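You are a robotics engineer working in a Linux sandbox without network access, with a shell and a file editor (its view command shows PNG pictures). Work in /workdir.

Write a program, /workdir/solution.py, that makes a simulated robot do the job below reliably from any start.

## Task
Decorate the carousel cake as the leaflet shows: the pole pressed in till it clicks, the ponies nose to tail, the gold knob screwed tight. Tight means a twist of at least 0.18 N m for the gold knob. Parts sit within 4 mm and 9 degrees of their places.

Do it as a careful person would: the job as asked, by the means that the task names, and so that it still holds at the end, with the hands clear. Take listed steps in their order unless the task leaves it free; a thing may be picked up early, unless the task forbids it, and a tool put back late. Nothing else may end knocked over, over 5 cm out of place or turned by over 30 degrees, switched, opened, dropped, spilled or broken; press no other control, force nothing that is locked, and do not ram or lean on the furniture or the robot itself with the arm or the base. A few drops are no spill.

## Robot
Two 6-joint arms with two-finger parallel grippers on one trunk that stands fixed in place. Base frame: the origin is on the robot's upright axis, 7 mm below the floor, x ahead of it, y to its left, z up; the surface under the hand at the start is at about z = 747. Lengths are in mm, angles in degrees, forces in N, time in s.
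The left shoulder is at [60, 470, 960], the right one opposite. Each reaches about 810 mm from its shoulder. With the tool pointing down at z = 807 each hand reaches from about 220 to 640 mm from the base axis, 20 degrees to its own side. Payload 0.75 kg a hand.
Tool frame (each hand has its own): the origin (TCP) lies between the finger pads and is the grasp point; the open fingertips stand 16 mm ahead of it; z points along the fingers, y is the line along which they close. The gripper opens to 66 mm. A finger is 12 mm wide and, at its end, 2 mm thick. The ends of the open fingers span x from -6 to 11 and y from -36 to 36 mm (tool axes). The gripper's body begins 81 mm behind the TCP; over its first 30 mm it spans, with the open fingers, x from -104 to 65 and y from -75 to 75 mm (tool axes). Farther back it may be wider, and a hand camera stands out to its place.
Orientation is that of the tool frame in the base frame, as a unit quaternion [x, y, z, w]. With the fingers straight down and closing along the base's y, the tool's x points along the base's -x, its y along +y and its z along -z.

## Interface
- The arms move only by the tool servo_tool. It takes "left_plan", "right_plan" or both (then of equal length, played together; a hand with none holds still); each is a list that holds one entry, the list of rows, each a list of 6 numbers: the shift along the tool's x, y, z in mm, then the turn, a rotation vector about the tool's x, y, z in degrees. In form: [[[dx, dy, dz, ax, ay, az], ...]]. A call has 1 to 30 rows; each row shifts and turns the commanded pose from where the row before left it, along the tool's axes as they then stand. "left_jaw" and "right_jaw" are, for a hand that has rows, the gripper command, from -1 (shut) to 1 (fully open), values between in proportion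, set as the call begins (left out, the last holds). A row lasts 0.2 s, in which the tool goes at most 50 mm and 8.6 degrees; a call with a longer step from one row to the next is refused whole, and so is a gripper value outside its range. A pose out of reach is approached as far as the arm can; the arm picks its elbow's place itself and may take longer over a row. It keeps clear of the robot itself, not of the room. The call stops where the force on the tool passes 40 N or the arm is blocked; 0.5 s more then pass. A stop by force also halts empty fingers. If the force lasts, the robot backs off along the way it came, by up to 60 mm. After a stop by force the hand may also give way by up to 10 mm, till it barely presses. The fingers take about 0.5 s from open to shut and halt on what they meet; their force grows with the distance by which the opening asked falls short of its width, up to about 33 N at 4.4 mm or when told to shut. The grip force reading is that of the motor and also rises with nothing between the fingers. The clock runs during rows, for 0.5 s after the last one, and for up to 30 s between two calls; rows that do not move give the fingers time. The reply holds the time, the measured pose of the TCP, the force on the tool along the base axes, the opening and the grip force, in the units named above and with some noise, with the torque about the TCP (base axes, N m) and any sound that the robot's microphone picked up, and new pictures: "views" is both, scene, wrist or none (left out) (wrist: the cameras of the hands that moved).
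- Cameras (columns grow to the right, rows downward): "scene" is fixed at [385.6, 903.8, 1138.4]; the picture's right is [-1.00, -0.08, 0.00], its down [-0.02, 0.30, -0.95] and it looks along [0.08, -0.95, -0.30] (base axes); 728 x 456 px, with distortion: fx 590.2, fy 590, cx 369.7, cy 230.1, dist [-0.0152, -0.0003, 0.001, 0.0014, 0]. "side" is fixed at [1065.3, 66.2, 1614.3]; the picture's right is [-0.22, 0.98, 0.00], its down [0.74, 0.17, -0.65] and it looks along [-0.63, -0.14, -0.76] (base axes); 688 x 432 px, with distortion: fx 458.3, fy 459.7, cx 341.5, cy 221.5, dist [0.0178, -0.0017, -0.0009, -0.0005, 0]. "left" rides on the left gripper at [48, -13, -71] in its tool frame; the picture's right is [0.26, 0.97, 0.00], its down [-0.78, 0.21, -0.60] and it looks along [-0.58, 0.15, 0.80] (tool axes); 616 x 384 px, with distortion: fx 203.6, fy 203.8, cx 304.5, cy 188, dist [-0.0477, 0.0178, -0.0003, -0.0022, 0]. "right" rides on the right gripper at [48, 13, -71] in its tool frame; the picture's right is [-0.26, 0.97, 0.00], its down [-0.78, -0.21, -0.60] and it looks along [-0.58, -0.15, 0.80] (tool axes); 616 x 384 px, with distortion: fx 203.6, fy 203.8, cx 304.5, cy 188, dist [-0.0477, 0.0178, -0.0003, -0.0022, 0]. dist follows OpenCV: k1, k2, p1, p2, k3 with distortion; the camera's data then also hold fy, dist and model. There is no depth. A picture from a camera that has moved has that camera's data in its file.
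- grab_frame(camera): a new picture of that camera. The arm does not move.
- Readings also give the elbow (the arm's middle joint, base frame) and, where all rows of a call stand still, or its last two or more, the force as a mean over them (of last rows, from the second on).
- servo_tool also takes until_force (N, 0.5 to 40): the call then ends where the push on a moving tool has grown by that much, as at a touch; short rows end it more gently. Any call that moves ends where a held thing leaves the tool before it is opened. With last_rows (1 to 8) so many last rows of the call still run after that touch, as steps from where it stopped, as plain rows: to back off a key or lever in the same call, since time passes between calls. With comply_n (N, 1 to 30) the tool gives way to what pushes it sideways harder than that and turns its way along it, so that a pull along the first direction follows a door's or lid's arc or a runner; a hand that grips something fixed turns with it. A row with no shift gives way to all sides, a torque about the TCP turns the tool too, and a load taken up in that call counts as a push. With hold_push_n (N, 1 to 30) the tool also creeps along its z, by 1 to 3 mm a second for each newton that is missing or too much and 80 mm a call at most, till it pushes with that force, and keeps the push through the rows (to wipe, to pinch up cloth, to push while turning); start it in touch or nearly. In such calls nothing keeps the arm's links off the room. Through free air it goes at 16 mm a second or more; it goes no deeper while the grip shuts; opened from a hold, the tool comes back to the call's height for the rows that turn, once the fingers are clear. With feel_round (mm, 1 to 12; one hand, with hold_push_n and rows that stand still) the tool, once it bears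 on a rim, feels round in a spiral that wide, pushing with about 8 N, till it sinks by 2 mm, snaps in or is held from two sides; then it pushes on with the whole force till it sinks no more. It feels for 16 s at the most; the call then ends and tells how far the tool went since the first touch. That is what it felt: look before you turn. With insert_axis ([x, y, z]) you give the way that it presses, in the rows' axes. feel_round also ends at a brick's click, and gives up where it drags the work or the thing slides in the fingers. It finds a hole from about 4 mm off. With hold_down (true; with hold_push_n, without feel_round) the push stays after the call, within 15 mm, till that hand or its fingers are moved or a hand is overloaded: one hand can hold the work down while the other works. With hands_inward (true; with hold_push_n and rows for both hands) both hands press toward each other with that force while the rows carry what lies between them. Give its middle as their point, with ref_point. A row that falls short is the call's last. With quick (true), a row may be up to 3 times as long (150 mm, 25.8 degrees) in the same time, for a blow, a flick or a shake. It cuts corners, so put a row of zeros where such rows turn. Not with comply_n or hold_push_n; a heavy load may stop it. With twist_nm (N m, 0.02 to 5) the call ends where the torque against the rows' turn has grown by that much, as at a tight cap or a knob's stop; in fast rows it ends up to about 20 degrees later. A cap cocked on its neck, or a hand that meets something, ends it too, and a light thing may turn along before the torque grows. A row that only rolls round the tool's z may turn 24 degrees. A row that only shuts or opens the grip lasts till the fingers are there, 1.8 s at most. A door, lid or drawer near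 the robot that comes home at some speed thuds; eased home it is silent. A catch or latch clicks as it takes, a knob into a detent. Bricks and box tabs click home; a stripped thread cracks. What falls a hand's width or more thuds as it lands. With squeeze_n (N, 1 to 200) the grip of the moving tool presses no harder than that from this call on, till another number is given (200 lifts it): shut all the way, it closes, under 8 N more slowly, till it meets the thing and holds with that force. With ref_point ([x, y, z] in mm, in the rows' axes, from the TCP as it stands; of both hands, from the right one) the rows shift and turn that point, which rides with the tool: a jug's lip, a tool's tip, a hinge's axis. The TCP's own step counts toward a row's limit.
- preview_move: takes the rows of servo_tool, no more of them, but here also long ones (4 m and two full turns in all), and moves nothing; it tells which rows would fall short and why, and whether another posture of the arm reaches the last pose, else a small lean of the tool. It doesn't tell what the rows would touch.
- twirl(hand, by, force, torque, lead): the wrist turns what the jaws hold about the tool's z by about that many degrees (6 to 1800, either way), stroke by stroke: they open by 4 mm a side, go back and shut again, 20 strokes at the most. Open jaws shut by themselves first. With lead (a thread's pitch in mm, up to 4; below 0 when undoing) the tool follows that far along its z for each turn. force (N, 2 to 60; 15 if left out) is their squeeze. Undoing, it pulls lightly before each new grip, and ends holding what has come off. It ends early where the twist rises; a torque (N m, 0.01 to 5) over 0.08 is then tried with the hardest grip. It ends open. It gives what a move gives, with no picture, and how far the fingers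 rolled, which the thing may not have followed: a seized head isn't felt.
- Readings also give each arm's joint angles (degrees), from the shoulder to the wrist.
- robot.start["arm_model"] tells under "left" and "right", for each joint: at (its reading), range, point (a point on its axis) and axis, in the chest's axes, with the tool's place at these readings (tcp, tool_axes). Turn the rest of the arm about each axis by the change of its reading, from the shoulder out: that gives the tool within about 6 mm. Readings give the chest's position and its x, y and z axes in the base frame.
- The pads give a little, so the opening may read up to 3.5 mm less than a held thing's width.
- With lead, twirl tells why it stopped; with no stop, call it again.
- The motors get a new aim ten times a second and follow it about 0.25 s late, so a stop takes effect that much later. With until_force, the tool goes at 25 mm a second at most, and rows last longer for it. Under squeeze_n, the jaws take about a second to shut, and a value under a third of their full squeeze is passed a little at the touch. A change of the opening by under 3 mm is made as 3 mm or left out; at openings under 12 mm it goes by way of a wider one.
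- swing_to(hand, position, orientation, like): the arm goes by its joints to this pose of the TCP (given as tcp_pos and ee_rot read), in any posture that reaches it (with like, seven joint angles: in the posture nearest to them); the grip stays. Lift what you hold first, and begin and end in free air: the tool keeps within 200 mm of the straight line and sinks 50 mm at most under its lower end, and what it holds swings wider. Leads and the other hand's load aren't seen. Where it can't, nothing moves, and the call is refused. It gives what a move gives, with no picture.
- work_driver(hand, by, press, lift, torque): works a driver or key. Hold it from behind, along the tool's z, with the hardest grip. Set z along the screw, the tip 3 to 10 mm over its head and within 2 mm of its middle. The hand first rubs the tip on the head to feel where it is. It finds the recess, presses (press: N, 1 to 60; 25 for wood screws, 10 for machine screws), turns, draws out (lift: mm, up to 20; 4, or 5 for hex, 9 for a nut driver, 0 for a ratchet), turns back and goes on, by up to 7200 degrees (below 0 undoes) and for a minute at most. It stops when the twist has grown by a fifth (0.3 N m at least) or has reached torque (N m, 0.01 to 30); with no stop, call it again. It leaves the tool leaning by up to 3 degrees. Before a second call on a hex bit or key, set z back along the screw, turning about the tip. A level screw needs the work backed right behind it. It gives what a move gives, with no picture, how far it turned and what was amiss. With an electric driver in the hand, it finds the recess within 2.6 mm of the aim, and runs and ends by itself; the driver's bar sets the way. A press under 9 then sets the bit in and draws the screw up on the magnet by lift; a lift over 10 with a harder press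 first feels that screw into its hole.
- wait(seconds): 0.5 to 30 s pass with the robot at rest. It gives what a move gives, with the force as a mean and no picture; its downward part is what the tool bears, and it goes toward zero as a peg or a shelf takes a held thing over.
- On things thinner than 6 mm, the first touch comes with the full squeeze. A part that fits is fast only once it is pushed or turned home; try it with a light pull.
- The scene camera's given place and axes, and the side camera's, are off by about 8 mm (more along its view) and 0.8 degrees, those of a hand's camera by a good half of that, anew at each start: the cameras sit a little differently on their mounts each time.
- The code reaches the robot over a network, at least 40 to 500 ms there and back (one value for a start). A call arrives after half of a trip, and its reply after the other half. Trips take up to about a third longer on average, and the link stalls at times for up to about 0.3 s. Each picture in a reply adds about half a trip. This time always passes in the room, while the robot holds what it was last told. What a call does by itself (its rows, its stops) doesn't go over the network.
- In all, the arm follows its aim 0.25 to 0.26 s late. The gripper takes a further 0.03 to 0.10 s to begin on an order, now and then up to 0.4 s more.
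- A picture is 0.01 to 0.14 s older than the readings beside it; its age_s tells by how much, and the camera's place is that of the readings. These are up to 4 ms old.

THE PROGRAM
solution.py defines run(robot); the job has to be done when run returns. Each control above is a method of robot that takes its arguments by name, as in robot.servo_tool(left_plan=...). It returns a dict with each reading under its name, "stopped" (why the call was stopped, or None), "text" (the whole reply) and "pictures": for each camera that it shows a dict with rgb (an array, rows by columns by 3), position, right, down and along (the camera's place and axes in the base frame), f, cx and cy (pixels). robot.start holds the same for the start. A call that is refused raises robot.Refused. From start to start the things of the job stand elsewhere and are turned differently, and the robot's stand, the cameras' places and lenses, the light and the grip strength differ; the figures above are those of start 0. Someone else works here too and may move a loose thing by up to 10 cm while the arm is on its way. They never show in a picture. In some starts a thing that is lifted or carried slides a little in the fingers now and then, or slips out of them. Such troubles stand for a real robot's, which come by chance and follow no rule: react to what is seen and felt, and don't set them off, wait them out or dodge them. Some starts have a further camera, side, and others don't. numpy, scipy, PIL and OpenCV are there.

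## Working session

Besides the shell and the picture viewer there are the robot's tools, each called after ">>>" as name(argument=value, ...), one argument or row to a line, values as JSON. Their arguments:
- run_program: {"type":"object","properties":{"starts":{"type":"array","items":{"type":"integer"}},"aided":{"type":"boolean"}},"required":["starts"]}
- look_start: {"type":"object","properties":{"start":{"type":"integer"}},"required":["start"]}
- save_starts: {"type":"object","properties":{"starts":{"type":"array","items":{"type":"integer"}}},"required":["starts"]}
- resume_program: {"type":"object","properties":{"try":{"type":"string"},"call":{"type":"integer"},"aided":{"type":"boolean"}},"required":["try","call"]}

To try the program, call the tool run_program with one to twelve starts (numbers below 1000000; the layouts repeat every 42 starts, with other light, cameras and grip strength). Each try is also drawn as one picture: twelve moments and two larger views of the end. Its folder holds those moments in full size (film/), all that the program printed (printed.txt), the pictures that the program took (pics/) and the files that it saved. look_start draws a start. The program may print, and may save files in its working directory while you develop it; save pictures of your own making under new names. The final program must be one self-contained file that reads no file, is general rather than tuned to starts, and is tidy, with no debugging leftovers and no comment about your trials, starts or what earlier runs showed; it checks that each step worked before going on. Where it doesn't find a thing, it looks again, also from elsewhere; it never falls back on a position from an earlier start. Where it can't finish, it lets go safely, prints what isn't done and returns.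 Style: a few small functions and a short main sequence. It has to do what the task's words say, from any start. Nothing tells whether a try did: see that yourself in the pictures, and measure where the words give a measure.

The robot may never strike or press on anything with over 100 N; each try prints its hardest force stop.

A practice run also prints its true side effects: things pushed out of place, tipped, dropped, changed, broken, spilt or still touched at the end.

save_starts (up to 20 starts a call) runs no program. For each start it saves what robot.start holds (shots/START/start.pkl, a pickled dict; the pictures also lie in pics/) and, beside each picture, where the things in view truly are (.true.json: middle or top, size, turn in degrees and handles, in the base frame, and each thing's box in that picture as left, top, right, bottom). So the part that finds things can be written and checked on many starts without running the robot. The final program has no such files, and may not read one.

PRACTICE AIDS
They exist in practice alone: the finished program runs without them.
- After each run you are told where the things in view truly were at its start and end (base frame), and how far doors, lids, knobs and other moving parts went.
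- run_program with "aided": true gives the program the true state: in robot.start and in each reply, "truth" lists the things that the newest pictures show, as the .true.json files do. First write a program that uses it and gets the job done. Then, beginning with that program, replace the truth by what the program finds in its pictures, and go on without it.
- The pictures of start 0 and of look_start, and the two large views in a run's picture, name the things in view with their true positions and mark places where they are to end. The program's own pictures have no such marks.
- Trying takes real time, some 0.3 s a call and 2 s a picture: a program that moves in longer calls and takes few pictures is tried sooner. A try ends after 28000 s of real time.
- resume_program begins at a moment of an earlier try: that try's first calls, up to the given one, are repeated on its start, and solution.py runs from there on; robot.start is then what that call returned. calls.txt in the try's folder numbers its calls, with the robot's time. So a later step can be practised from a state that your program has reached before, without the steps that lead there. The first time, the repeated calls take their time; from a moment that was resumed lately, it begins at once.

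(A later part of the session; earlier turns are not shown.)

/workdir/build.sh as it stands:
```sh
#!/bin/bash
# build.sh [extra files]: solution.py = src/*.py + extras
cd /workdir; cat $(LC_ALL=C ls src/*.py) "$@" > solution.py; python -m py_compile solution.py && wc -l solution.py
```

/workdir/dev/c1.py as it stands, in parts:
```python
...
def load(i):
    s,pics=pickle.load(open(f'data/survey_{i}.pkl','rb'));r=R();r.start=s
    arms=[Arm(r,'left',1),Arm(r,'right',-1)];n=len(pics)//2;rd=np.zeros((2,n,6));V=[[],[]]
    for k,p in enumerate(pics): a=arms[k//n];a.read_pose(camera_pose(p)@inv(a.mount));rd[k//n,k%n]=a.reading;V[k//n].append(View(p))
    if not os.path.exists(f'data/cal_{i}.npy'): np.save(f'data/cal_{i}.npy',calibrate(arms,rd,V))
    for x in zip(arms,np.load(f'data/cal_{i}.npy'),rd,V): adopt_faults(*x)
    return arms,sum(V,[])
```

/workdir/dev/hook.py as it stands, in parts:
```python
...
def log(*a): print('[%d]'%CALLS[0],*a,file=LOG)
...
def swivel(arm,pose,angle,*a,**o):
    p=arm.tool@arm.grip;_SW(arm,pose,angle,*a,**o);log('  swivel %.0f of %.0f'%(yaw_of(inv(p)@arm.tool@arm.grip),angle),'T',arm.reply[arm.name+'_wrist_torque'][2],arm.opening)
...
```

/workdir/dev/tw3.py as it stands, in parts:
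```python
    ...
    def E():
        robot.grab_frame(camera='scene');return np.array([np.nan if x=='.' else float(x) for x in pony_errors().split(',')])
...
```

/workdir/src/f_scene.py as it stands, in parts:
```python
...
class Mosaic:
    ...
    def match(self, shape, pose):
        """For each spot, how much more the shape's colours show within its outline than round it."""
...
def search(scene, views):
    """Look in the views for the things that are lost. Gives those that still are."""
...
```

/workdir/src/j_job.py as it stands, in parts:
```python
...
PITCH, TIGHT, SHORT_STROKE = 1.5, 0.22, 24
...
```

```bash
cd /workdir && for r in runs/094_start{436,445,453,456,458}; do echo == $r; grep -E "canopy turned|swivel" $r/log.txt | awk '/swivel/{s=$3" of "$5; next} {if (s!="") {if ($4>3 || $4<-3) print s, "c",$4, prev, "->", $5}; s=""; prev=$5}' | head -24; done
```

```text
== runs/094_start436
-24 of -24 c 8.2 -5,-2,-1,-1,-2,-2 -> -4,-2,-1,-1,-2,-2
-44 of -45 c 19.6 -4,-2,-1,-1,-2,-2 -> -7,-5,1,-3,-4,-2
39 of 39 c -7.4 -8,-6,1,-3,-5,-2 -> -8,-6,1,-3,-5,-2
-24 of -24 c 14.1 -8,-6,1,-3,-5,-2 -> -8,-6,2,-3,-5,-2
-48 of -49 c 15.3 -8,-6,2,-3,-5,-2 -> -15,-13,4,-7,-9,-3
39 of 39 c -6.8 -16,-15,6,-9,-13,-3 -> -15,-15,8,-11,-15,-3
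-24 of -24 c 15.1 -15,-15,8,-11,-15,-3 -> -16,-15,8,-11,-15,-3
-45 of -45 c 18.1 -16,-15,8,-12,-15,-3 -> -15,-15,15,-15,-15,-4
39 of 39 c -5.4 -15,-15,15,-15,-15,-5 -> -15,-15,15,-15,-15,-5
-24 of -24 c 8.5 -15,-15,15,-15,-15,-5 -> -15,-15,15,-15,-15,-5
-48 of -49 c 14.9 -15,-15,15,-15,-15,-5 -> -15,-14,15,-15,-15,-6
== runs/094_start445
-24 of -24 c 3.8 -2,0,0,2,-1,-2 -> -2,-1,-1,2,-1,-3
-44 of -45 c 16.1 -2,0,0,3,-1,-2 -> -4,-1,0,2,0,-5
39 of 39 c -5.5 -4,0,0,2,0,-5 -> -5,0,0,2,1,-5
-23 of -24 c 7.7 -5,0,0,2,1,-5 -> -5,0,0,2,1,-6
-49 of -49 c 12.6 -6,0,0,2,1,-6 -> -9,0,0,2,3,-11
39 of 39 c -6.9 -12,-1,0,2,5,-15 -> -14,-1,0,2,6,-14
-23 of -24 c 14.4 -14,-1,0,2,6,-14 -> -15,-2,-1,2,6,-15
-44 of -45 c 14.7 -15,-2,-1,2,6,-15 -> -15,-2,-1,2,9,-15
39 of 39 c -4.8 -15,-3,-2,2,14,-15 -> -15,-3,-2,3,15,-15
-23 of -24 c 11.3 -15,-3,-2,3,15,-15 -> -15,-4,-2,2,15,-15
-48 of -49 c 18.1 -15,-4,-2,2,15,-15 -> -15,-6,-4,3,15,-15
== runs/094_start453
-24 of -24 c 5.5 1,0,0,1,0,-1 -> 0,0,0,1,-1,-1
-44 of -45 c 16.1 0,0,0,0,0,-2 -> 0,-1,0,1,0,-2
39 of 39 c -6.4 0,-1,0,0,0,-2 -> 0,-1,0,0,-1,-2
-24 of -24 c 9.2 0,-1,1,0,0,-2 -> -1,-2,0,0,-1,-2
-49 of -49 c 19.0 -1,-2,1,0,-1,-2 -> -2,-4,0,-1,-2,-3
38 of 39 c -4.9 -3,-5,1,-2,-3,-3 -> -2,-4,2,-1,-2,-3
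-23 of -24 c 11.7 -3,-4,2,-1,-2,-3 -> -3,-4,2,-1,-3,-3
-44 of -45 c 16.6 -3,-5,2,-1,-3,-3 -> -6,-8,3,-4,-5,-4
39 of 39 c -5.9 -8,-11,5,-5,-7,-5 -> -10,-13,5,-6,-9,-5
-24 of -24 c 12.1 -10,-13,5,-6,-9,-6 -> -10,-13,5,-6,-8,-5
-48 of -49 c 22.6 -11,-14,5,-7,-9,-6 -> -15,-15,13,-15,-15,-10
39 of 39 c 33.0 -15,-15,14,-15,-15,-10 -> -15,-15,14,-15,-15,-14
== runs/094_start456
-45 of -45 c 15.0 2,2,0,-2,1,-1 -> 3,2,0,-2,3,-1
39 of 39 c -9.4 4,2,0,-4,4,-1 -> 5,2,-1,-6,5,-1
-24 of -24 c 15.1 5,2,-1,-6,5,-1 -> 5,2,-1,-6,5,-1
-49 of -49 c 21.8 6,3,-1,-6,6,0 -> 9,3,-2,-12,8,-2
39 of 39 c -5.5 12,3,-4,-15,9,-3 -> 14,4,-4,-15,10,-3
-24 of -24 c 12.0 14,4,-4,-15,11,-3 -> 14,4,-4,-15,11,-3
-45 of -45 c 17.7 15,4,-4,-15,11,-3 -> 15,4,-8,-15,15,-8
39 of 39 c -6.1 15,5,-11,-15,15,-10 -> 15,5,-12,-15,16,-12
-24 of -24 c 14.4 15,5,-12,-15,16,-11 -> 15,4,-13,-15,15,-12
-49 of -49 c 20.8 14,5,-14,-15,15,-13 -> 15,8,-15,-15,15,-15
39 of 39 c 34.9 15,8,-15,-15,15,-15 -> 14,9,-15,-16,15,-15
== runs/094_start458
-24 of -24 c 8.0 0,1,0,0,3,0 -> 1,1,0,0,4,1
-44 of -45 c 13.1 0,1,0,0,3,1 -> 1,2,-1,-1,5,1
39 of 39 c -4.2 0,2,-2,-3,6,0 -> 0,2,-2,-3,6,0
-24 of -24 c 11.4 -1,2,-3,-3,6,0 -> 0,2,-2,-2,6,0
-49 of -49 c 15.7 -1,2,-3,-3,6,0 -> 0,5,-3,-4,11,-1
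39 of 39 c -6.0 -1,6,-4,-5,13,-2 -> -2,6,-5,-6,14,-2
-24 of -24 c 8.0 -2,6,-5,-6,14,-3 -> -2,5,-6,-6,14,-3
-45 of -45 c 17.1 -1,6,-5,-6,15,-2 -> -3,9,-9,-11,14,-6
39 of 39 c -4.0 -4,14,-11,-15,15,-7 -> -4,14,-12,-15,15,-7
-23 of -24 c 8.3 -5,14,-12,-15,15,-8 -> -4,15,-12,-14,15,-7
-49 of -49 c 20.5 -5,15,-13,-15,15,-8 -> -8,15,-15,-15,15,-15
39 of 39 c 34.9 -9,14,-15,-15,14,-15 -> -12,15,-14,-14,15,-14
```

```bash
cd /workdir && ls runs/088_start449 | grep -v state_; for r in runs/094_start{436,437,445,453,456,458} runs/091_start*; do echo -n "$r: "; grep -E "canopy turned" $r/log.txt | head -1; done; grep -n "DONE .*pony\|DONE .*canopy" runs/094_start436/log.txt
```

```text
calls.txt
film
film.png
fit
log.txt
pics
printed.txt
solution.py
truth_end.pkl
view
runs/094_start436: [396]   canopy turned -0.0 -4,-2,-1,-1,-1,-2
runs/094_start437: [631]   canopy turned -0.4 -2,0,0,-1,0,0
runs/094_start445: [403]   canopy turned -0.2 -2,0,0,2,-1,-2
runs/094_start453: [421]   canopy turned -0.0 1,1,0,1,1,-1
runs/094_start456: [436]   canopy turned -0.2 1,2,0,-1,1,-1
runs/094_start458: [423]   canopy turned 0.2 0,0,0,0,3,0
runs/091_start436: [245]   canopy turned -0.1 .,.,.,.,.,.
runs/091_start437: [225]   canopy turned -0.2 .,.,.,.,.,.
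runs/091_start445: [286]   canopy turned -0.1 .,.,.,.,.,.
runs/091_start453: [225]   canopy turned -0.1 .,.,.,.,.,.
runs/091_start456: [238]   canopy turned -0.1 .,.,.,.,.,.
runs/091_start458: [227]   canopy turned -0.0 .,.,.,.,.,.
144:[198] DONE white pony [ 0.16  0.41  0.21 -2.45  5.92 -1.9 ]
165:[221] DONE pink pony [ 0.11 -0.43  0.23 -2.3   6.21 -0.59]
187:[247] DONE pink pony [ 1.44 -0.3   0.71  0.97  4.13 -0.01]
207:[273] DONE white pony [-0.08  0.01  0.1   1.21  6.51 -1.01]
230:[300] DONE white pony [ 2.28 -1.28  0.48 -0.05  1.87 -0.91]
250:[326] DONE pink pony [ 0.89 -0.07  1.16  1.22  4.93 -0.12]
274:[361] DONE canopy [ -0.48   0.5    1.25  -0.1   -0.32 134.6 ]
```

```bash
cd /workdir && sed -n 248,262p runs/094_start436/log.txt | cut -c1-170; python - <<'E'
import pickle,glob,numpy as np,re
def yaw(p): return np.degrees(np.arctan2(p[1,0],p[0,0]))
for s in (436,437,445,453,456,458):
    r=f'runs/094_start{s}';L=open(r+'/log.txt').read().splitlines()
    c=[int(re.match(r'\[(\d+)',l)[1]) for l in L if 'PLAN canopy' in l][0]
    st=sorted(int(re.search(r'state_(\d+)',f)[1]) for f in glob.glob(r+'/state_*.pkl'))
    D=pickle.load(open(f'{r}/state_{max(x for x in st if x<=c)}.pkl','rb'))
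    deck=[p for n,p,_ in D['things'] if 'deck' in n][0];E={}
    for n,p,_ in D['things']:
        if 'pony' in n and 'rack' not in n:
            d=p[:3,3]-deck[:3,3];a=np.degrees(np.arctan2(d[1],d[0]));k=round((a-yaw(deck))/60)
            E[k%6]=round((yaw(p)-yaw(deck)-60*k-90+90)%180-90,1)
    print(s,round(yaw(deck)),[E.get(k) for k in range(6)],[l for l in L if 'canopy turned' in l][0].split()[-1],[l for l in L if 'DECK truly' in l][:3])
E
```

```text
[326]   locate pink pony 1 seen 0.85  d [ 0.8  -0.38  0.8 ] dtilt 5.1 at [361.27 -26.93 854.72] tilt 4.9 yaw -20.5
[326]   moved pink pony [1.37 1.13 1.04 1.37 4.81 0.92]
[326] DONE pink pony [ 0.89 -0.07  1.16  1.22  4.93 -0.12]
[326] STATE saved 650s
[326] PLAN canopy 2 cost 2.8 left lean 21 h 30 from [290. 295. 748.] to pole [379.  23. 938.] turn 101
[331]   locate pole 2 seen 0.67  d [ 0.43  0.09 -0.89] dtilt 0.4 at [379.48  23.19 815.04] tilt 0.3 yaw 3.2
[333]   locate canopy 1 seen 0.98  d [ 2.66 -1.59  0.28] dtilt 0.0 at [292.96 293.69 748.22] tilt 0.0 yaw 45.0
[334]   settle 2.5 calls 1 err [ 1.33 -1.5   0.73]
[338]   settle 1 calls 4 err [0.19 0.41 0.12]
[339]   grasp opening 22.8
[340]   glide {} err [-0.26  0.24 -0.87] F [-0.7, 0.0, -7.2] open 22.8
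[344]   settle 3 calls 1 err [-1.17  0.05 -4.76]
[345]   locate canopy 1 seen 0.95  d [-0.32 -0.41  0.24] dtilt 0.3 at [377.3   24.18 992.39] tilt 0.8 yaw 145.3
[349]   settle 0.9 calls 4 err [ 0.09 -0.06  0.08]
[350]   glide {'push': 0.5} err [-0.21 -1.01  1.37] F [5.7, -7.6, 4.3] open 22.8
436 10 [np.float64(0.0), np.float64(-2.1), np.float64(-0.7), np.float64(-0.9), np.float64(-0.1), np.float64(-0.9)] -4,-2,-1,-1,-1,-2 ['[132] DECK truly 63', '[241] DECK truly 67', '[559] DECK truly 61']
437 10 [np.float64(0.6), np.float64(0.3), np.float64(0.4), np.float64(-0.3), np.float64(-2.0), np.float64(-1.3)] -2,0,0,-1,0,0 ['[157] DECK truly -117', '[395] DECK truly -114', '[397] DECK truly -111']
445 -6 [np.float64(2.1), np.float64(-1.5), np.float64(-1.6), np.float64(-2.4), np.float64(1.1), np.float64(0.0)] -2,0,0,2,-1,-2 ['[145] DECK truly 172', '[227] DECK truly 175', '[561] DECK truly 171']
453 0 [np.float64(0.6), np.float64(0.3), np.float64(0.6), np.float64(-0.1), np.float64(-1.1), np.float64(0.3)] 1,1,0,1,1,-1 ['[117] DECK truly -63', '[204] DECK truly -59', '[577] DECK truly -66']
456 -5 [np.float64(2.4), np.float64(0.6), np.float64(-1.7), np.float64(1.2), np.float64(-0.3), np.float64(1.0)] 1,2,0,-1,1,-1 ['[132] DECK truly -64', '[625] DECK truly -67', '[660] DECK truly -82']
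458 3 [np.float64(1.0), np.float64(1.3), np.float64(0.2), np.float64(0.8), np.float64(0.8), np.float64(-1.4)] 0,0,0,0,3,0 ['[124] DECK truly -171', '[181] DECK truly -167', '[182] DECK truly -170']
```

```bash
cd /workdir && python - <<'E'
import pickle,glob,numpy as np,re,os
def yaw(p): return np.degrees(np.arctan2(p[1,0],p[0,0]))
def errs(f):
    D=pickle.load(open(f,'rb'))
    deck=[p for n,p,_ in D['things'] if 'deck' in n][0];E={}
    for n,p,_ in D['things']:
        if 'pony' in n and 'rack' not in n:
            d=p[:3,3]-deck[:3,3];a=np.degrees(np.arctan2(d[1],d[0]));k=round((a-yaw(deck))/60)
            E[k%6]=float(round((yaw(p)-yaw(deck)-60*k-90+90)%180-90,1))
    return [E.get(k) for k in range(6)]
for r in sorted(glob.glob('runs/08[3-8]_*')):
    if not os.path.exists(r+'/log.txt'): continue
    L=open(r+'/log.txt').read().splitlines()
    n=lambda l:int(re.match(r'\[(\d+)',l)[1])
    c=[n(l) for l in L if 'PLAN canopy' in l]
    d=[n(l) for l in L if re.search('DONE .*pony',l)]
    if not c or len(d)<6: continue
    st=sorted(int(re.search(r'state_(\d+)',f)[1]) for f in glob.glob(r+'/state_*.pkl'))
    a=min(x for x in st if x>d[5]);b=max(x for x in st if x<=c[0])
    print(r[5:],errs(f'{r}/state_{a}.pkl'),*(('->',errs(f'{r}/state_{b}.pkl')) if a!=b else ()))
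E
```

```text
084_start211 [-1.4, 2.3, -2.1, 0.0, -0.7, -0.3]
084_start213 [-3.7, 0.7, -0.6, 1.6, 1.1, 1.0] -> [2.2, 0.6, -0.5, 1.7, 1.2, 0.9]
084_start215 [-0.9, -2.7, 4.4, 1.3, 2.9, 0.3] -> [-0.8, -2.7, -0.1, 1.3, 2.9, 0.3]
084_start78 [-0.6, -0.8, -0.7, 0.8, 0.7, 1.0]
084_start81 [2.8, -0.1, -1.3, 2.2, -0.3, 2.8]
086_start420 [2.1, 2.2, -1.5, 0.9, -3.3, 1.0] -> [2.1, 2.2, -1.5, 0.9, -2.3, 0.9]
086_start422 [-1.8, -1.8, 0.3, -0.7, 0.2, -0.6]
086_start423 [-0.0, 2.7, 1.2, -1.1, -0.7, -0.9]
086_start424 [-1.8, -1.5, 0.0, 1.6, -0.1, -0.3]
086_start425 [0.4, 1.1, -2.8, 0.0, 1.3, -0.1]
086_start426 [4.4, -4.9, 0.5, 2.1, -4.0, -0.5] -> [0.1, -1.6, 0.6, 2.1, -1.8, -0.4]
086_start428 [-0.7, -0.8, -0.6, 0.8, 0.1, -1.2]
086_start429 [-1.2, 1.7, 0.6, -0.0, 0.8, 0.5]
086_start430 [-1.6, -0.6, 0.6, 1.3, -0.8, -0.8]
086_start432 [0.9, 4.3, -0.3, 2.3, 1.1, 0.6] -> [0.9, -0.1, -0.3, 2.4, 1.1, 0.6]
086_start433 [0.1, -2.0, 0.8, -0.4, -2.6, -1.5]
087_start424 [0.1, 0.2, -1.9, 1.1, 0.6, -1.3]
087_start429 [-0.9, 0.7, -0.6, 0.6, 0.3, -2.2]
087_start434 [-0.1, 1.8, 2.7, -0.6, 0.2, 2.9]
087_start436 [2.4, -6.3, 0.5, 1.0, -0.1, 4.6] -> [2.4, -1.7, 0.4, 0.9, -0.0, -1.2]
087_start437 [0.0, 0.5, -0.1, -0.4, -0.3, -0.6]
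087_start438 [-1.6, 0.1, -2.1, -0.8, -1.0, -0.7]
087_start440 [2.9, -0.9, 3.1, -1.2, -1.3, 1.1] -> [2.9, -1.0, -1.3, -1.2, -1.2, 1.1]
087_start441 [-0.9, 0.4, 1.7, -0.4, 0.9, 0.8]
087_start442 [-3.5, 0.4, 0.7, -1.5, 0.7, -0.3] -> [0.3, 0.4, 0.7, -1.5, 0.7, -0.3]
087_start444 [-2.2, 1.5, 0.5, -0.1, 1.7, 0.6]
087_start445 [2.8, -4.1, 1.1, -0.4, 0.1, 0.0] -> [2.8, 0.7, 1.2, -0.4, 0.1, 0.1]
087_start446 [0.7, -3.2, 2.4, 1.3, -0.3, -0.1]
088_start448 [1.2, -0.3, -3.0, -1.1, -1.1, 1.3]
088_start449 [0.9, 0.8, 2.6, 4.8, 4.2, -1.5] -> [0.9, 0.7, 2.6, -1.7, 1.1, -1.4]
088_start450 [0.1, 0.4, -2.9, 1.0, -0.2, 3.9] -> [0.1, 0.4, -2.9, 1.0, -0.2, 1.4]
088_start452 [0.4, -0.1, -1.2, -0.4, -1.4, -0.2]
088_start453 [-2.5, 0.3, -1.0, -0.7, 0.0, -0.7]
088_start454 [1.8, 1.6, 1.6, 1.1, -0.9, 1.4]
088_start456 [1.6, 0.4, -4.4, -0.5, -0.6, 1.4] -> [1.6, 0.4, 0.5, -0.5, -0.6, 1.4]
088_start457 [-1.2, -2.0, -1.0, 1.5, -1.1, -1.8]
088_start458 [-0.4, 1.6, 0.7, 1.2, -4.8, -1.9] -> [-0.4, 1.7, 0.8, 1.2, -1.5, -2.0]
088_start461 [-0.7, -1.0, 2.4, 0.4, 0.3, 1.6]
088_start464 [1.7, -2.5, 1.9, -0.4, -1.9, -1.6]
```

```bash
cd /workdir && python - <<'E'
from dev.ed import sub
sub('src/j_*','swivel(arm, pose, -45, 5, push=1.5, twist_nm=2 * TIGHT)','swivel(arm, pose, -45, 7, push=1.5, twist_nm=2 * TIGHT)')
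sub('src/j_*','return 17 < canopy_turn','return 10 < canopy_turn')
sub('src/j_*','@ seat)) > 3.5:','@ seat)) > 2.5:')
E
./build.sh dev/hook.py; df -h /workdir | tail -1
```

```text
1934 solution.py
/dev/vda        252G   29G   53G  36% /
```

>>> run_program(
  starts=[504,507,510,513,516,519,522,525,528,531,534,537],
)

```text
start 504: the program ran to its end; ended at 2082 s after 1141 calls; force stops 0; side effects: none; picture: runs/095_start504/film.png
truly, at the start (base frame, mm): carousel ring cake middle [463.0, 12.0, 783.0], turned -93.0 degrees; carousel deck middle [540.0, 260.0, 747.0], turned -80.0 degrees; carousel barrel middle [664.0, -274.0, 774.0], turned -166.0 degrees; white sugar pony middle [557.0, -197.0, 783.0], turned -99.0 degrees; pink sugar pony middle [490.0, -266.0, 783.0], turned -99.0 degrees; white sugar pony middle [534.0, -352.0, 783.0], turned -99.0 degrees; pink sugar pony middle [545.0, -274.0, 783.0], turned -98.0 degrees; white sugar pony middle [478.0, -343.0, 783.0], turned -99.0 degrees; pink sugar pony middle [501.0, -189.0, 783.0], turned -99.0 degrees; striped canopy middle [345.0, 285.0, 756.0], turned -89.0 degrees; blue flag middle [564.0, 381.0, 770.0], turned -89.0 degrees; pink meringue middle [281.0, 133.0, 753.0], turned 30.0 degrees; yellow meringue middle [293.0, -310.0, 753.0], turned 137.0 degrees; pink meringue middle [275.0, -403.0, 753.0], turned -35.0 degrees; yellow meringue middle [417.0, -240.0, 753.0], turned -134.0 degrees; pink meringue middle [381.0, -177.0, 753.0], turned -171.0 degrees
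truly, at the end (base frame, mm): carousel ring cake middle [432.0, 7.0, 783.0], turned -90.0 degrees; carousel deck middle [432.0, 6.0, 849.0], turned -153.0 degrees; carousel barrel middle [432.0, 6.0, 892.0], turned -143.0 degrees; white sugar pony middle [434.0, -50.0, 884.0], turned -3.0 degrees; pink sugar pony middle [434.0, 55.0, 884.0], turned -180.0 degrees; white sugar pony middle [382.0, 33.0, 884.0], turned -120.0 degrees; pink sugar pony middle [482.0, -20.0, 884.0], turned 57.0 degrees; white sugar pony middle [484.0, 34.0, 884.0], turned 113.0 degrees; pink sugar pony middle [384.0, -24.0, 884.0], turned -61.0 degrees; striped canopy middle [432.0, 7.0, 946.0], turned 130.0 degrees; blue flag middle [432.0, -8.0, 1004.0], turned -90.0 degrees; pink meringue middle [318.0, -40.0, 765.0], turned -179.0 degrees; yellow meringue middle [545.0, -40.0, 765.0], turned 143.0 degrees; pink meringue middle [478.0, -107.0, 765.0], turned -44.0 degrees; yellow meringue middle [384.0, -107.0, 765.0], turned -30.0 degrees; pink meringue middle [545.0, 54.0, 765.0], turned 45.0 degrees
The cake is decorated.

start 507: the program ran to its end; ended at 2298 s after 1265 calls; force stops 0; side effects: none; picture: runs/095_start507/film.png
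truly, at the start (base frame, mm): carousel ring cake middle [458.0, 52.0, 785.0], turned -87.0 degrees; carousel deck middle [520.0, 306.0, 749.0], turned -73.0 degrees; carousel barrel middle [697.0, -395.0, 776.0], turned -84.0 degrees; white sugar pony middle [582.0, -147.0, 785.0], turned -94.0 degrees; pink sugar pony middle [521.0, -221.0, 785.0], turned -94.0 degrees; white sugar pony middle [571.0, -302.0, 785.0], turned -94.0 degrees; pink sugar pony middle [576.0, -224.0, 785.0], turned -94.0 degrees; white sugar pony middle [516.0, -299.0, 785.0], turned -94.0 degrees; pink sugar pony middle [526.0, -143.0, 785.0], turned -94.0 degrees; striped canopy middle [325.0, 296.0, 758.0], turned -86.0 degrees; blue flag middle [402.0, 449.0, 772.0], turned -68.0 degrees; pink meringue middle [443.0, -385.0, 755.0], turned 180.0 degrees; yellow meringue middle [441.0, -169.0, 755.0], turned -134.0 degrees; pink meringue middle [283.0, -387.0, 755.0], turned 44.0 degrees; yellow meringue middle [258.0, -30.0, 755.0], turned 52.0 degrees; pink meringue middle [414.0, -284.0, 755.0], turned 89.0 degrees
truly, at the end (base frame, mm): carousel ring cake middle [432.0, 31.0, 785.0], turned -89.0 degrees; carousel deck middle [431.0, 31.0, 851.0], turned -24.0 degrees; carousel barrel middle [431.0, 31.0, 894.0], turned -43.0 degrees; white sugar pony middle [442.0, -21.0, 886.0], turned 8.0 degrees; pink sugar pony middle [420.0, 82.0, 886.0], turned -174.0 degrees; white sugar pony middle [378.0, 49.0, 886.0], turned -113.0 degrees; pink sugar pony middle [389.0, -7.0, 886.0], turned -55.0 degrees; white sugar pony middle [473.0, 68.0, 886.0], turned 127.0 degrees; pink sugar pony middle [485.0, 13.0, 886.0], turned 65.0 degrees; striped canopy middle [431.0, 30.0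, 948.0], turned 141.0 degrees; blue flag middle [432.0, 16.0, 1005.0], turned -89.0 degrees; pink meringue middle [382.0, 143.0, 767.0], turned 159.0 degrees; yellow meringue middle [546.0, -14.0, 767.0], turned -103.0 degrees; pink meringue middle [482.0, -82.0, 767.0], turned 38.0 degrees; yellow meringue middle [387.0, -84.0, 767.0], turned -41.0 degrees; pink meringue middle [544.0, 81.0, 767.0], turned 17.0 degrees
The cake is decorated.

start 510: the program ran to its end; ended at 2305 s after 1181 calls; force stops 0; side effects: none; picture: runs/095_start510/film.png
truly, at the start (base frame, mm): carousel ring cake middle [492.0, -25.0, 782.0], turned -90.0 degrees; carousel deck middle [644.0, 229.0, 746.0], turned -85.0 degrees; carousel barrel middle [643.0, -501.0, 773.0], turned 147.0 degrees; white sugar pony middle [580.0, -254.0, 782.0], turned -93.0 degrees; pink sugar pony middle [520.0, -329.0, 782.0], turned -93.0 degrees; white sugar pony middle [572.0, -410.0, 782.0], turned -93.0 degrees; pink sugar pony middle [576.0, -332.0, 782.0], turned -93.0 degrees; white sugar pony middle [517.0, -407.0, 782.0], turned -93.0 degrees; pink sugar pony middle [524.0, -251.0, 782.0], turned -93.0 degrees; striped canopy middle [365.0, 235.0, 755.0], turned -85.0 degrees; blue flag middle [533.0, 377.0, 769.0], turned -74.0 degrees; pink meringue middle [459.0, -467.0, 752.0], turned -60.0 degrees; yellow meringue middle [363.0, -285.0, 752.0], turned -7.0 degrees; pink meringue middle [365.0, -367.0, 752.0], turned 174.0 degrees; yellow meringue middle [310.0, -213.0, 752.0], turned 48.0 degrees; pink meringue middle [451.0, -412.0, 752.0], turned 126.0 degrees
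truly, at the end (base frame, mm): carousel ring cake middle [457.0, -13.0, 782.0], turned -91.0 degrees; carousel deck middle [458.0, -13.0, 848.0], turned -157.0 degrees; carousel barrel middle [458.0, -13.0, 891.0], turned 165.0 degrees; white sugar pony middle [455.0, -70.0, 883.0], turned -6.0 degrees; pink sugar pony middle [463.0, 36.0, 883.0], turned 175.0 degrees; white sugar pony middle [415.0, 15.0, 883.0], turned -126.0 degrees; pink sugar pony middle [407.0, -39.0, 883.0], turned -67.0 degrees; white sugar pony middle [503.0, 6.0, 883.0], turned 117.0 degrees; pink sugar pony middle [505.0, -43.0, 883.0], turned 48.0 degrees; striped canopy middle [458.0, -13.0, 945.0], turned 131.0 degrees; blue flag middle [457.0, -28.0, 1002.0], turned -92.0 degrees; pink meringue middle [411.0, 101.0, 764.0], turned -1.0 degrees; yellow meringue middle [505.0, 100.0, 764.0], turned 104.0 degrees; pink meringue middle [571.0, 32.0, 764.0], turned -28.0 degrees; yellow meringue middle [408.0, -125.0, 764.0], turned -53.0 degrees; pink meringue middle [502.0, -127.0, 764.0], turned -25.0 degrees
The cake is decorated.

start 513: the program ran to its end; ended at 1762 s after 974 calls; force stops 0; side effects: none; picture: runs/095_start513/film.png
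truly, at the start (base frame, mm): carousel ring cake middle [464.0, -115.0, 794.0], turned -97.0 degrees; carousel deck middle [623.0, 124.0, 758.0], turned -103.0 degrees; carousel barrel middle [403.0, -316.0, 785.0], turned -7.0 degrees; white sugar pony middle [558.0, -347.0, 794.0], turned -93.0 degrees; pink sugar pony middle [498.0, -422.0, 794.0], turned -93.0 degrees; white sugar pony middle [550.0, -503.0, 794.0], turned -93.0 degrees; pink sugar pony middle [554.0, -425.0, 794.0], turned -93.0 degrees; white sugar pony middle [494.0, -500.0, 794.0], turned -93.0 degrees; pink sugar pony middle [502.0, -344.0, 794.0], turned -93.0 degrees; striped canopy middle [444.0, 149.0, 767.0], turned -100.0 degrees; blue flag middle [531.0, 282.0, 781.0], turned -117.0 degrees; pink meringue middle [393.0, -359.0, 764.0], turned 179.0 degrees; yellow meringue middle [306.0, -311.0, 764.0], turned -4.0 degrees; pink meringue middle [255.0, -323.0, 764.0], turned 31.0 degrees; yellow meringue middle [261.0, -76.0, 764.0], turned -93.0 degrees; pink meringue middle [425.0, -475.0, 764.0], turned -77.0 degrees
truly, at the end (base frame, mm): carousel ring cake middle [440.0, -93.0, 794.0], turned -99.0 degrees; carousel deck middle [440.0, -93.0, 860.0], turned -154.0 degrees; carousel barrel middle [440.0, -92.0, 903.0], turned 8.0 degrees; white sugar pony middle [441.0, -144.0, 895.0], turned -4.0 degrees; pink sugar pony middle [439.0, -36.0, 895.0], turned 177.0 degrees; white sugar pony middle [390.0, -65.0, 895.0], turned -121.0 degrees; pink sugar pony middle [396.0, -120.0, 895.0], turned -62.0 degrees; white sugar pony middle [484.0, -65.0, 895.0], turned 119.0 degrees; pink sugar pony middle [489.0, -120.0, 895.0], turned 57.0 degrees; striped canopy middle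 [439.0, -93.0, 957.0], turned -93.0 degrees; blue flag middle [439.0, -107.0, 1014.0], turned -96.0 degrees; pink meringue middle [560.0, -63.0, 776.0], turned -62.0 degrees; yellow meringue middle [545.0, -156.0, 776.0], turned -168.0 degrees; pink meringue middle [320.0, -122.0, 776.0], turned -91.0 degrees; yellow meringue middle [376.0, -198.0, 776.0], turned -142.0 degrees; pink meringue middle [469.0, -212.0, 776.0], turned -47.0 degrees
The cake is decorated.

start 516: the program ran to its end; ended at 2371 s after 1306 calls; force stops 0; side effects: none; picture: runs/095_start516/film.png
truly, at the start (base frame, mm): carousel ring cake middle [487.0, 26.0, 795.0], turned -92.0 degrees; carousel deck middle [544.0, 300.0, 758.0], turned -90.0 degrees; carousel barrel middle [378.0, -286.0, 786.0], turned 63.0 degrees; white sugar pony middle [560.0, -172.0, 795.0], turned -91.0 degrees; pink sugar pony middle [502.0, -248.0, 795.0], turned -91.0 degrees; white sugar pony middle [556.0, -327.0, 795.0], turned -91.0 degrees; pink sugar pony middle [558.0, -250.0, 795.0], turned -91.0 degrees; white sugar pony middle [500.0, -326.0, 795.0], turned -91.0 degrees; pink sugar pony middle [504.0, -170.0, 795.0], turned -91.0 degrees; striped canopy middle [345.0, 307.0, 768.0], turned -88.0 degrees; blue flag middle [558.0, 444.0, 781.0], turned -83.0 degrees; pink meringue middle [337.0, -348.0, 764.0], turned -42.0 degrees; yellow meringue middle [492.0, -468.0, 764.0], turned 80.0 degrees; pink meringue middle [352.0, -148.0, 764.0], turned -83.0 degrees; yellow meringue middle [405.0, -147.0, 764.0], turned 92.0 degrees; pink meringue middle [275.0, -434.0, 764.0], turned -81.0 degrees
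truly, at the end (base frame, mm): carousel ring cake middle [450.0, 29.0, 795.0], turned -93.0 degrees; carousel deck middle [450.0, 29.0, 860.0], turned 138.0 degrees; carousel barrel middle [450.0, 29.0, 904.0], turned 167.0 degrees; white sugar pony middle [445.0, -22.0, 895.0], turned -11.0 degrees; pink sugar pony middle [459.0, 78.0, 895.0], turned 168.0 degrees; white sugar pony middle [413.0, 61.0, 895.0], turned -130.0 degrees; pink sugar pony middle [403.0, 8.0, 895.0], turned -67.0 degrees; white sugar pony middle [502.0, 51.0, 895.0], turned 106.0 degrees; pink sugar pony middle [496.0, -5.0, 895.0], turned 47.0 degrees; striped canopy middle [450.0, 30.0, 958.0], turned 133.0 degrees; blue flag middle [449.0, 14.0, 1015.0], turned -93.0 degrees; pink meringue middle [490.0, -87.0, 776.0], turned -77.0 degrees; yellow meringue middle [339.0, 83.0, 776.0], turned -4.0 degrees; pink meringue middle [334.0, -11.0, 776.0], turned 125.0 degrees; yellow meringue middle [560.0, -25.0, 776.0], turned 73.0 degrees; pink meringue middle [409.0, 146.0, 776.0], turned 154.0 degrees
The cake is decorated.

start 519: the program ran to its end; ended at 2142 s after 1223 calls; force stops 0; side effects: none; picture: runs/095_start519/film.png
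truly, at the start (base frame, mm): carousel ring cake middle [495.0, -78.0, 788.0], turned -98.0 degrees; carousel deck middle [655.0, 187.0, 752.0], turned -115.0 degrees; carousel barrel middle [588.0, -513.0, 779.0], turned -14.0 degrees; white sugar pony middle [554.0, -304.0, 788.0], turned -97.0 degrees; pink sugar pony middle [488.0, -374.0, 788.0], turned -97.0 degrees; white sugar pony middle [534.0, -459.0, 788.0], turned -97.0 degrees; pink sugar pony middle [544.0, -381.0, 788.0], turned -97.0 degrees; white sugar pony middle [479.0, -452.0, 788.0], turned -97.0 degrees; pink sugar pony middle [498.0, -297.0, 788.0], turned -97.0 degrees; striped canopy middle [416.0, 180.0, 761.0], turned -93.0 degrees; blue flag middle [538.0, 339.0, 775.0], turned -105.0 degrees; pink meringue middle [309.0, -358.0, 758.0], turned -126.0 degrees; yellow meringue middle [360.0, -272.0, 758.0], turned -179.0 degrees; pink meringue middle [324.0, -15.0, 758.0], turned -180.0 degrees; yellow meringue middle [282.0, -221.0, 758.0], turned -75.0 degrees; pink meringue middle [615.0, -296.0, 758.0], turned -174.0 degrees
truly, at the end (base frame, mm): carousel ring cake middle [464.0, -56.0, 788.0], turned -98.0 degrees; carousel deck middle [465.0, -56.0, 854.0], turned 148.0 degrees; carousel barrel middle [464.0, -56.0, 897.0], turned 84.0 degrees; white sugar pony middle [467.0, -112.0, 889.0], turned -3.0 degrees; pink sugar pony middle [467.0, 3.0, 889.0], turned 175.0 degrees; white sugar pony middle [415.0, -25.0, 889.0], turned -121.0 degrees; pink sugar pony middle [417.0, -86.0, 889.0], turned -62.0 degrees; white sugar pony middle [513.0, -25.0, 889.0], turned 112.0 degrees; pink sugar pony middle [511.0, -79.0, 889.0], turned 63.0 degrees; striped canopy middle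 [464.0, -56.0, 951.0], turned -49.0 degrees; blue flag middle [462.0, -71.0, 1008.0], turned -99.0 degrees; pink meringue middle [584.0, -26.0, 770.0], turned 131.0 degrees; yellow meringue middle [527.0, 50.0, 770.0], turned 176.0 degrees; pink meringue middle [345.0, -86.0, 770.0], turned 166.0 degrees; yellow meringue middle [570.0, -119.0, 770.0], turned -46.0 degrees; pink meringue middle [435.0, 63.0, 770.0], turned -98.0 degrees
Looking again: the pink meringue is not where it should be.
Looking again: the left arm fell short.
The cake is decorated.

start 522: the program ran to its end; ended at 2292 s after 1202 calls; force stops 0; side effects: none; picture: runs/095_start522/film.png
truly, at the start (base frame, mm): carousel ring cake middle [490.0, -31.0, 777.0], turned -94.0 degrees; carousel deck middle [589.0, 223.0, 740.0], turned -89.0 degrees; carousel barrel middle [336.0, -348.0, 768.0], turned -58.0 degrees; white sugar pony middle [582.0, -231.0, 777.0], turned -89.0 degrees; pink sugar pony middle [528.0, -310.0, 777.0], turned -89.0 degrees; white sugar pony middle [585.0, -387.0, 777.0], turned -89.0 degrees; pink sugar pony middle [584.0, -309.0, 777.0], turned -89.0 degrees; white sugar pony middle [529.0, -388.0, 777.0], turned -89.0 degrees; pink sugar pony middle [526.0, -232.0, 777.0], turned -89.0 degrees; striped canopy middle [391.0, 233.0, 750.0], turned -107.0 degrees; blue flag middle [562.0, 375.0, 763.0], turned -110.0 degrees; pink meringue middle [508.0, -508.0, 746.0], turned -8.0 degrees; yellow meringue middle [463.0, -297.0, 746.0], turned -16.0 degrees; pink meringue middle [433.0, -490.0, 746.0], turned -8.0 degrees; yellow meringue middle [400.0, -243.0, 746.0], turned -175.0 degrees; pink meringue middle [305.0,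 -446.0, 746.0], turned 160.0 degrees
truly, at the end (base frame, mm): carousel ring cake middle [460.0, -15.0, 777.0], turned -95.0 degrees; carousel deck middle [461.0, -15.0, 842.0], turned -155.0 degrees; carousel barrel middle [460.0, -15.0, 886.0], turned 48.0 degrees; white sugar pony middle [461.0, -71.0, 878.0], turned -5.0 degrees; pink sugar pony middle [465.0, 44.0, 878.0], turned 174.0 degrees; white sugar pony middle [420.0, 13.0, 878.0], turned -124.0 degrees; pink sugar pony middle [412.0, -43.0, 878.0], turned -67.0 degrees; white sugar pony middle [510.0, 14.0, 878.0], turned 110.0 degrees; pink sugar pony middle [506.0, -40.0, 878.0], turned 54.0 degrees; striped canopy middle [460.0, -15.0, 940.0], turned 79.0 degrees; blue flag middle [459.0, -30.0, 997.0], turned -95.0 degrees; pink meringue middle [423.0, 102.0, 758.0], turned -58.0 degrees; yellow meringue middle [516.0, 94.0, 758.0], turned 10.0 degrees; pink meringue middle [578.0, 22.0, 758.0], turned 2.0 degrees; yellow meringue middle [569.0, -72.0, 758.0], turned -37.0 degrees; pink meringue middle [343.0, -51.0, 758.0], turned 78.0 degrees
Looking again: the yellow meringue is not where it should be.
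The cake is decorated.

start 525: the program ran to its end; ended at 2118 s after 1097 calls; force stops 0; side effects: none; picture: runs/095_start525/film.png
truly, at the start (base frame, mm): carousel ring cake middle [448.0, -73.0, 786.0], turned -91.0 degrees; carousel deck middle [533.0, 174.0, 750.0], turned -93.0 degrees; carousel barrel middle [411.0, -545.0, 777.0], turned 78.0 degrees; white sugar pony middle [534.0, -279.0, 786.0], turned -94.0 degrees; pink sugar pony middle [473.0, -353.0, 786.0], turned -94.0 degrees; white sugar pony middle [524.0, -434.0, 786.0], turned -94.0 degrees; pink sugar pony middle [529.0, -356.0, 786.0], turned -94.0 degrees; white sugar pony middle [468.0, -431.0, 786.0], turned -94.0 degrees; pink sugar pony middle [478.0, -275.0, 786.0], turned -94.0 degrees; striped canopy middle [340.0, 193.0, 759.0], turned -88.0 degrees; blue flag middle [658.0, 336.0, 773.0], turned -65.0 degrees; pink meringue middle [296.0, -244.0, 756.0], turned -83.0 degrees; yellow meringue middle [384.0, -304.0, 756.0], turned -87.0 degrees; pink meringue middle [396.0, -398.0, 756.0], turned -137.0 degrees; yellow meringue middle [685.0, -274.0, 756.0], turned -164.0 degrees; pink meringue middle [333.0, -326.0, 756.0], turned -111.0 degrees
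truly, at the end (base frame, mm): carousel ring cake middle [420.0, -51.0, 786.0], turned -91.0 degrees; carousel deck middle [420.0, -51.0, 852.0], turned 151.0 degrees; carousel barrel middle [421.0, -51.0, 895.0], turned 3.0 degrees; white sugar pony middle [426.0, -103.0, 887.0], turned 0.0 degrees; pink sugar pony middle [418.0, 8.0, 887.0], turned 180.0 degrees; white sugar pony middle [375.0, -29.0, 887.0], turned -116.0 degrees; pink sugar pony middle [379.0, -77.0, 887.0], turned -61.0 degrees; white sugar pony middle [466.0, -18.0, 887.0], turned 124.0 degrees; pink sugar pony middle [472.0, -79.0, 887.0], turned 59.0 degrees; striped canopy middle [420.0, -51.0, 949.0], turned -47.0 degrees; blue flag middle [420.0, -66.0, 1007.0], turned -90.0 degrees; pink meringue middle [306.0, -95.0, 768.0], turned 141.0 degrees; yellow meringue middle [533.0, -101.0, 768.0], turned -68.0 degrees; pink meringue middle [463.0, -165.0, 768.0], turned 12.0 degrees; yellow meringue middle [310.0, -2.0, 768.0], turned 142.0 degrees; pink meringue middle [535.0, -7.0, 768.0], turned 53.0 degrees
Looking again: the pink meringue is not where it should be.
Looking again: the left arm stopped in row 4 (left hand): the held thing left the tool; the commanded pose is now the measured one.
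The cake is decorated.

start 528: the program ran to its end; ended at 2386 s after 1276 calls; force stops 0; side effects: none; picture: runs/095_start528/film.png
truly, at the start (base frame, mm): carousel ring cake middle [503.0, 16.0, 777.0], turned -94.0 degrees; carousel deck middle [637.0, 260.0, 741.0], turned -94.0 degrees; carousel barrel middle [400.0, -378.0, 768.0], turned 107.0 degrees; white sugar pony middle [601.0, -210.0, 777.0], turned -106.0 degrees; pink sugar pony middle [526.0, -269.0, 777.0], turned -106.0 degrees; white sugar pony middle [558.0, -360.0, 777.0], turned -106.0 degrees; pink sugar pony middle [580.0, -285.0, 777.0], turned -106.0 degrees; white sugar pony middle [504.0, -344.0, 777.0], turned -106.0 degrees; pink sugar pony middle [547.0, -194.0, 777.0], turned -106.0 degrees; striped canopy middle [417.0, 277.0, 750.0], turned -101.0 degrees; blue flag middle [694.0, 423.0, 764.0], turned -70.0 degrees; pink meringue middle [389.0, -174.0, 747.0], turned 2.0 degrees; yellow meringue middle [293.0, -382.0, 747.0], turned -5.0 degrees; pink meringue middle [448.0, -291.0, 747.0], turned 168.0 degrees; yellow meringue middle [445.0, -208.0, 747.0], turned 71.0 degrees; pink meringue middle [407.0, -260.0, 747.0], turned 105.0 degrees
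truly, at the end (base frame, mm): carousel ring cake middle [464.0, 10.0, 777.0], turned -94.0 degrees; carousel deck middle [464.0, 9.0, 843.0], turned -158.0 degrees; carousel barrel middle [464.0, 10.0, 886.0], turned -145.0 degrees; white sugar pony middle [462.0, -43.0, 878.0], turned -10.0 degrees; pink sugar pony middle [466.0, 61.0, 878.0], turned 173.0 degrees; white sugar pony middle [416.0, 40.0, 878.0], turned -128.0 degrees; pink sugar pony middle [512.0, -21.0, 878.0], turned 53.0 degrees; white sugar pony middle [512.0, 35.0, 878.0], turned 111.0 degrees; pink sugar pony middle [414.0, -17.0, 878.0], turned -64.0 degrees; striped canopy middle [464.0, 10.0, 940.0], turned 82.0 degrees; blue flag middle [463.0, -5.0, 997.0], turned -93.0 degrees; pink meringue middle [347.0, -29.0, 759.0], turned -147.0 degrees; yellow meringue middle [574.0, -46.0, 759.0], turned 19.0 degrees; pink meringue middle [424.0, 126.0, 759.0], turned 45.0 degrees; yellow meringue middle [408.0, -100.0, 759.0], turned 171.0 degrees; pink meringue middle [502.0, -107.0, 759.0], turned -103.0 degrees
Looking again: the pink meringue is not where it should be.
The cake is decorated.

start 531: the program ran to its end; ended at 2202 s after 1087 calls; force stops 0; side effects: none; picture: runs/095_start531/film.png
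truly, at the start (base frame, mm): carousel ring cake middle [500.0, -104.0, 782.0], turned -89.0 degrees; carousel deck middle [570.0, 145.0, 745.0], turned -84.0 degrees; carousel barrel middle [352.0, -608.0, 773.0], turned 33.0 degrees; white sugar pony middle [549.0, -307.0, 782.0], turned -91.0 degrees; pink sugar pony middle [492.0, -384.0, 782.0], turned -91.0 degrees; white sugar pony middle [548.0, -463.0, 782.0], turned -91.0 degrees; pink sugar pony middle [548.0, -385.0, 782.0], turned -91.0 degrees; white sugar pony middle [492.0, -462.0, 782.0], turned -91.0 degrees; pink sugar pony middle [493.0, -306.0, 782.0], turned -91.0 degrees; striped canopy middle [346.0, 188.0, 755.0], turned -65.0 degrees; blue flag middle [632.0, 290.0, 768.0], turned -88.0 degrees; pink meringue middle [265.0, -429.0, 751.0], turned -102.0 degrees; yellow meringue middle [437.0, -362.0, 751.0], turned -134.0 degrees; pink meringue middle [660.0, -508.0, 751.0], turned 76.0 degrees; yellow meringue middle [428.0, -505.0, 751.0], turned -24.0 degrees; pink meringue middle [404.0, -554.0, 751.0], turned -136.0 degrees
truly, at the end (base frame, mm): carousel ring cake middle [471.0, -78.0, 782.0], turned -91.0 degrees; carousel deck middle [471.0, -78.0, 847.0], turned -149.0 degrees; carousel barrel middle [471.0, -78.0, 891.0], turned -50.0 degrees; white sugar pony middle [477.0, -134.0, 883.0], turned 0.0 degrees; pink sugar pony middle [469.0, -19.0, 883.0], turned 179.0 degrees; white sugar pony middle [423.0, -57.0, 883.0], turned -116.0 degrees; pink sugar pony middle [425.0, -111.0, 883.0], turned -60.0 degrees; white sugar pony middle [517.0, -44.0, 883.0], turned 120.0 degrees; pink sugar pony middle [519.0, -98.0, 883.0], turned 63.0 degrees; striped canopy middle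 [471.0, -78.0, 945.0], turned -3.0 degrees; blue flag middle [471.0, -93.0, 1002.0], turned -90.0 degrees; pink meringue middle [356.0, -122.0, 763.0], turned 36.0 degrees; yellow meringue middle [584.0, -127.0, 763.0], turned 51.0 degrees; pink meringue middle [427.0, 35.0, 763.0], turned -68.0 degrees; yellow meringue middle [520.0, 35.0, 763.0], turned -8.0 degrees; pink meringue middle [514.0, -192.0, 763.0], turned 95.0 degrees
The cake is decorated.

start 534: the program ran to its end; ended at 1929 s after 1216 calls; force stops 0; side effects: none; picture: runs/095_start534/film.png
truly, at the start (base frame, mm): carousel ring cake middle [528.0, -97.0, 781.0], turned -89.0 degrees; carousel deck middle [605.0, 194.0, 745.0], turned -88.0 degrees; carousel barrel middle [747.0, -425.0, 772.0], turned -106.0 degrees; white sugar pony middle [618.0, -310.0, 781.0], turned -88.0 degrees; pink sugar pony middle [564.0, -390.0, 781.0], turned -88.0 degrees; white sugar pony middle [622.0, -466.0, 781.0], turned -88.0 degrees; pink sugar pony middle [620.0, -388.0, 781.0], turned -88.0 degrees; white sugar pony middle [566.0, -468.0, 781.0], turned -88.0 degrees; pink sugar pony middle [562.0, -312.0, 781.0], turned -88.0 degrees; striped canopy middle [381.0, 173.0, 755.0], turned -84.0 degrees; blue flag middle [548.0, 331.0, 768.0], turned -87.0 degrees; pink meringue middle [428.0, -553.0, 751.0], turned -74.0 degrees; yellow meringue middle [343.0, -269.0, 751.0], turned -78.0 degrees; pink meringue middle [629.0, -574.0, 751.0], turned -54.0 degrees; yellow meringue middle [491.0, -314.0, 751.0], turned 52.0 degrees; pink meringue middle [411.0, -340.0, 751.0], turned -120.0 degrees
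truly, at the end (base frame, mm): carousel ring cake middle [497.0, -71.0, 781.0], turned -94.0 degrees; carousel deck middle [498.0, -71.0, 847.0], turned -149.0 degrees; carousel barrel middle [497.0, -71.0, 891.0], turned -88.0 degrees; white sugar pony middle [504.0, -123.0, 882.0], turned 4.0 degrees; pink sugar pony middle [496.0, -22.0, 882.0], turned -177.0 degrees; white sugar pony middle [447.0, -49.0, 882.0], turned -116.0 degrees; pink sugar pony middle [456.0, -102.0, 882.0], turned -60.0 degrees; white sugar pony middle [543.0, -38.0, 882.0], turned 121.0 degrees; pink sugar pony middle [545.0, -91.0, 882.0], turned 60.0 degrees; striped canopy middle [498.0, -71.0, 944.0], turned 137.0 degrees; blue flag middle [497.0, -86.0, 1002.0], turned -97.0 degrees; pink meringue middle [614.0, -31.0, 763.0], turned -23.0 degrees; yellow meringue middle [443.0, -181.0, 763.0], turned -160.0 degrees; pink meringue middle [458.0, 45.0, 763.0], turned -22.0 degrees; yellow meringue middle [608.0, -125.0, 763.0], turned 144.0 degrees; pink meringue middle [381.0, -111.0, 763.0], turned 5.0 degrees
The cake is decorated.

start 537: the program ran to its end; ended at 2364 s after 1294 calls; force stops 0; side effects: none; picture: runs/095_start537/film.png
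truly, at the start (base frame, mm): carousel ring cake middle [466.0, -47.0, 779.0], turned -94.0 degrees; carousel deck middle [554.0, 212.0, 743.0], turned -89.0 degrees; carousel barrel middle [408.0, -303.0, 770.0], turned 69.0 degrees; white sugar pony middle [560.0, -269.0, 779.0], turned -93.0 degrees; pink sugar pony middle [500.0, -344.0, 779.0], turned -93.0 degrees; white sugar pony middle [552.0, -425.0, 779.0], turned -93.0 degrees; pink sugar pony middle [556.0, -347.0, 779.0], turned -93.0 degrees; white sugar pony middle [496.0, -422.0, 779.0], turned -93.0 degrees; pink sugar pony middle [504.0, -266.0, 779.0], turned -93.0 degrees; striped canopy middle [380.0, 261.0, 752.0], turned -93.0 degrees; blue flag middle [623.0, 337.0, 766.0], turned -79.0 degrees; pink meringue middle [422.0, -489.0, 749.0], turned -37.0 degrees; yellow meringue middle [288.0, -417.0, 749.0], turned 109.0 degrees; pink meringue middle [299.0, -300.0, 749.0], turned 78.0 degrees; yellow meringue middle [267.0, -466.0, 749.0], turned -150.0 degrees; pink meringue middle [499.0, -506.0, 749.0], turned -5.0 degrees
truly, at the end (base frame, mm): carousel ring cake middle [431.0, -34.0, 779.0], turned -95.0 degrees; carousel deck middle [430.0, -34.0, 845.0], turned -148.0 degrees; carousel barrel middle [430.0, -34.0, 888.0], turned -178.0 degrees; white sugar pony middle [433.0, -93.0, 880.0], turned -2.0 degrees; pink sugar pony middle [423.0, 22.0, 880.0], turned 179.0 degrees; white sugar pony middle [382.0, -14.0, 880.0], turned -115.0 degrees; pink sugar pony middle [385.0, -68.0, 880.0], turned -57.0 degrees; white sugar pony middle [475.0, 0.0, 880.0], turned 122.0 degrees; pink sugar pony middle [478.0, -54.0, 880.0], turned 60.0 degrees; striped canopy middle [431.0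, -34.0, 942.0], turned 87.0 degrees; blue flag middle [430.0, -49.0, 1000.0], turned -97.0 degrees; pink meringue middle [548.0, 3.0, 761.0], turned 19.0 degrees; yellow meringue middle [539.0, -91.0, 761.0], turned 1.0 degrees; pink meringue middle [314.0, -72.0, 761.0], turned -48.0 degrees; yellow meringue middle [321.0, 22.0, 761.0], turned 101.0 degrees; pink meringue middle [467.0, -151.0, 761.0], turned -4.0 degrees
Looking again: the knob is not where it should be.
The cake is decorated.
```

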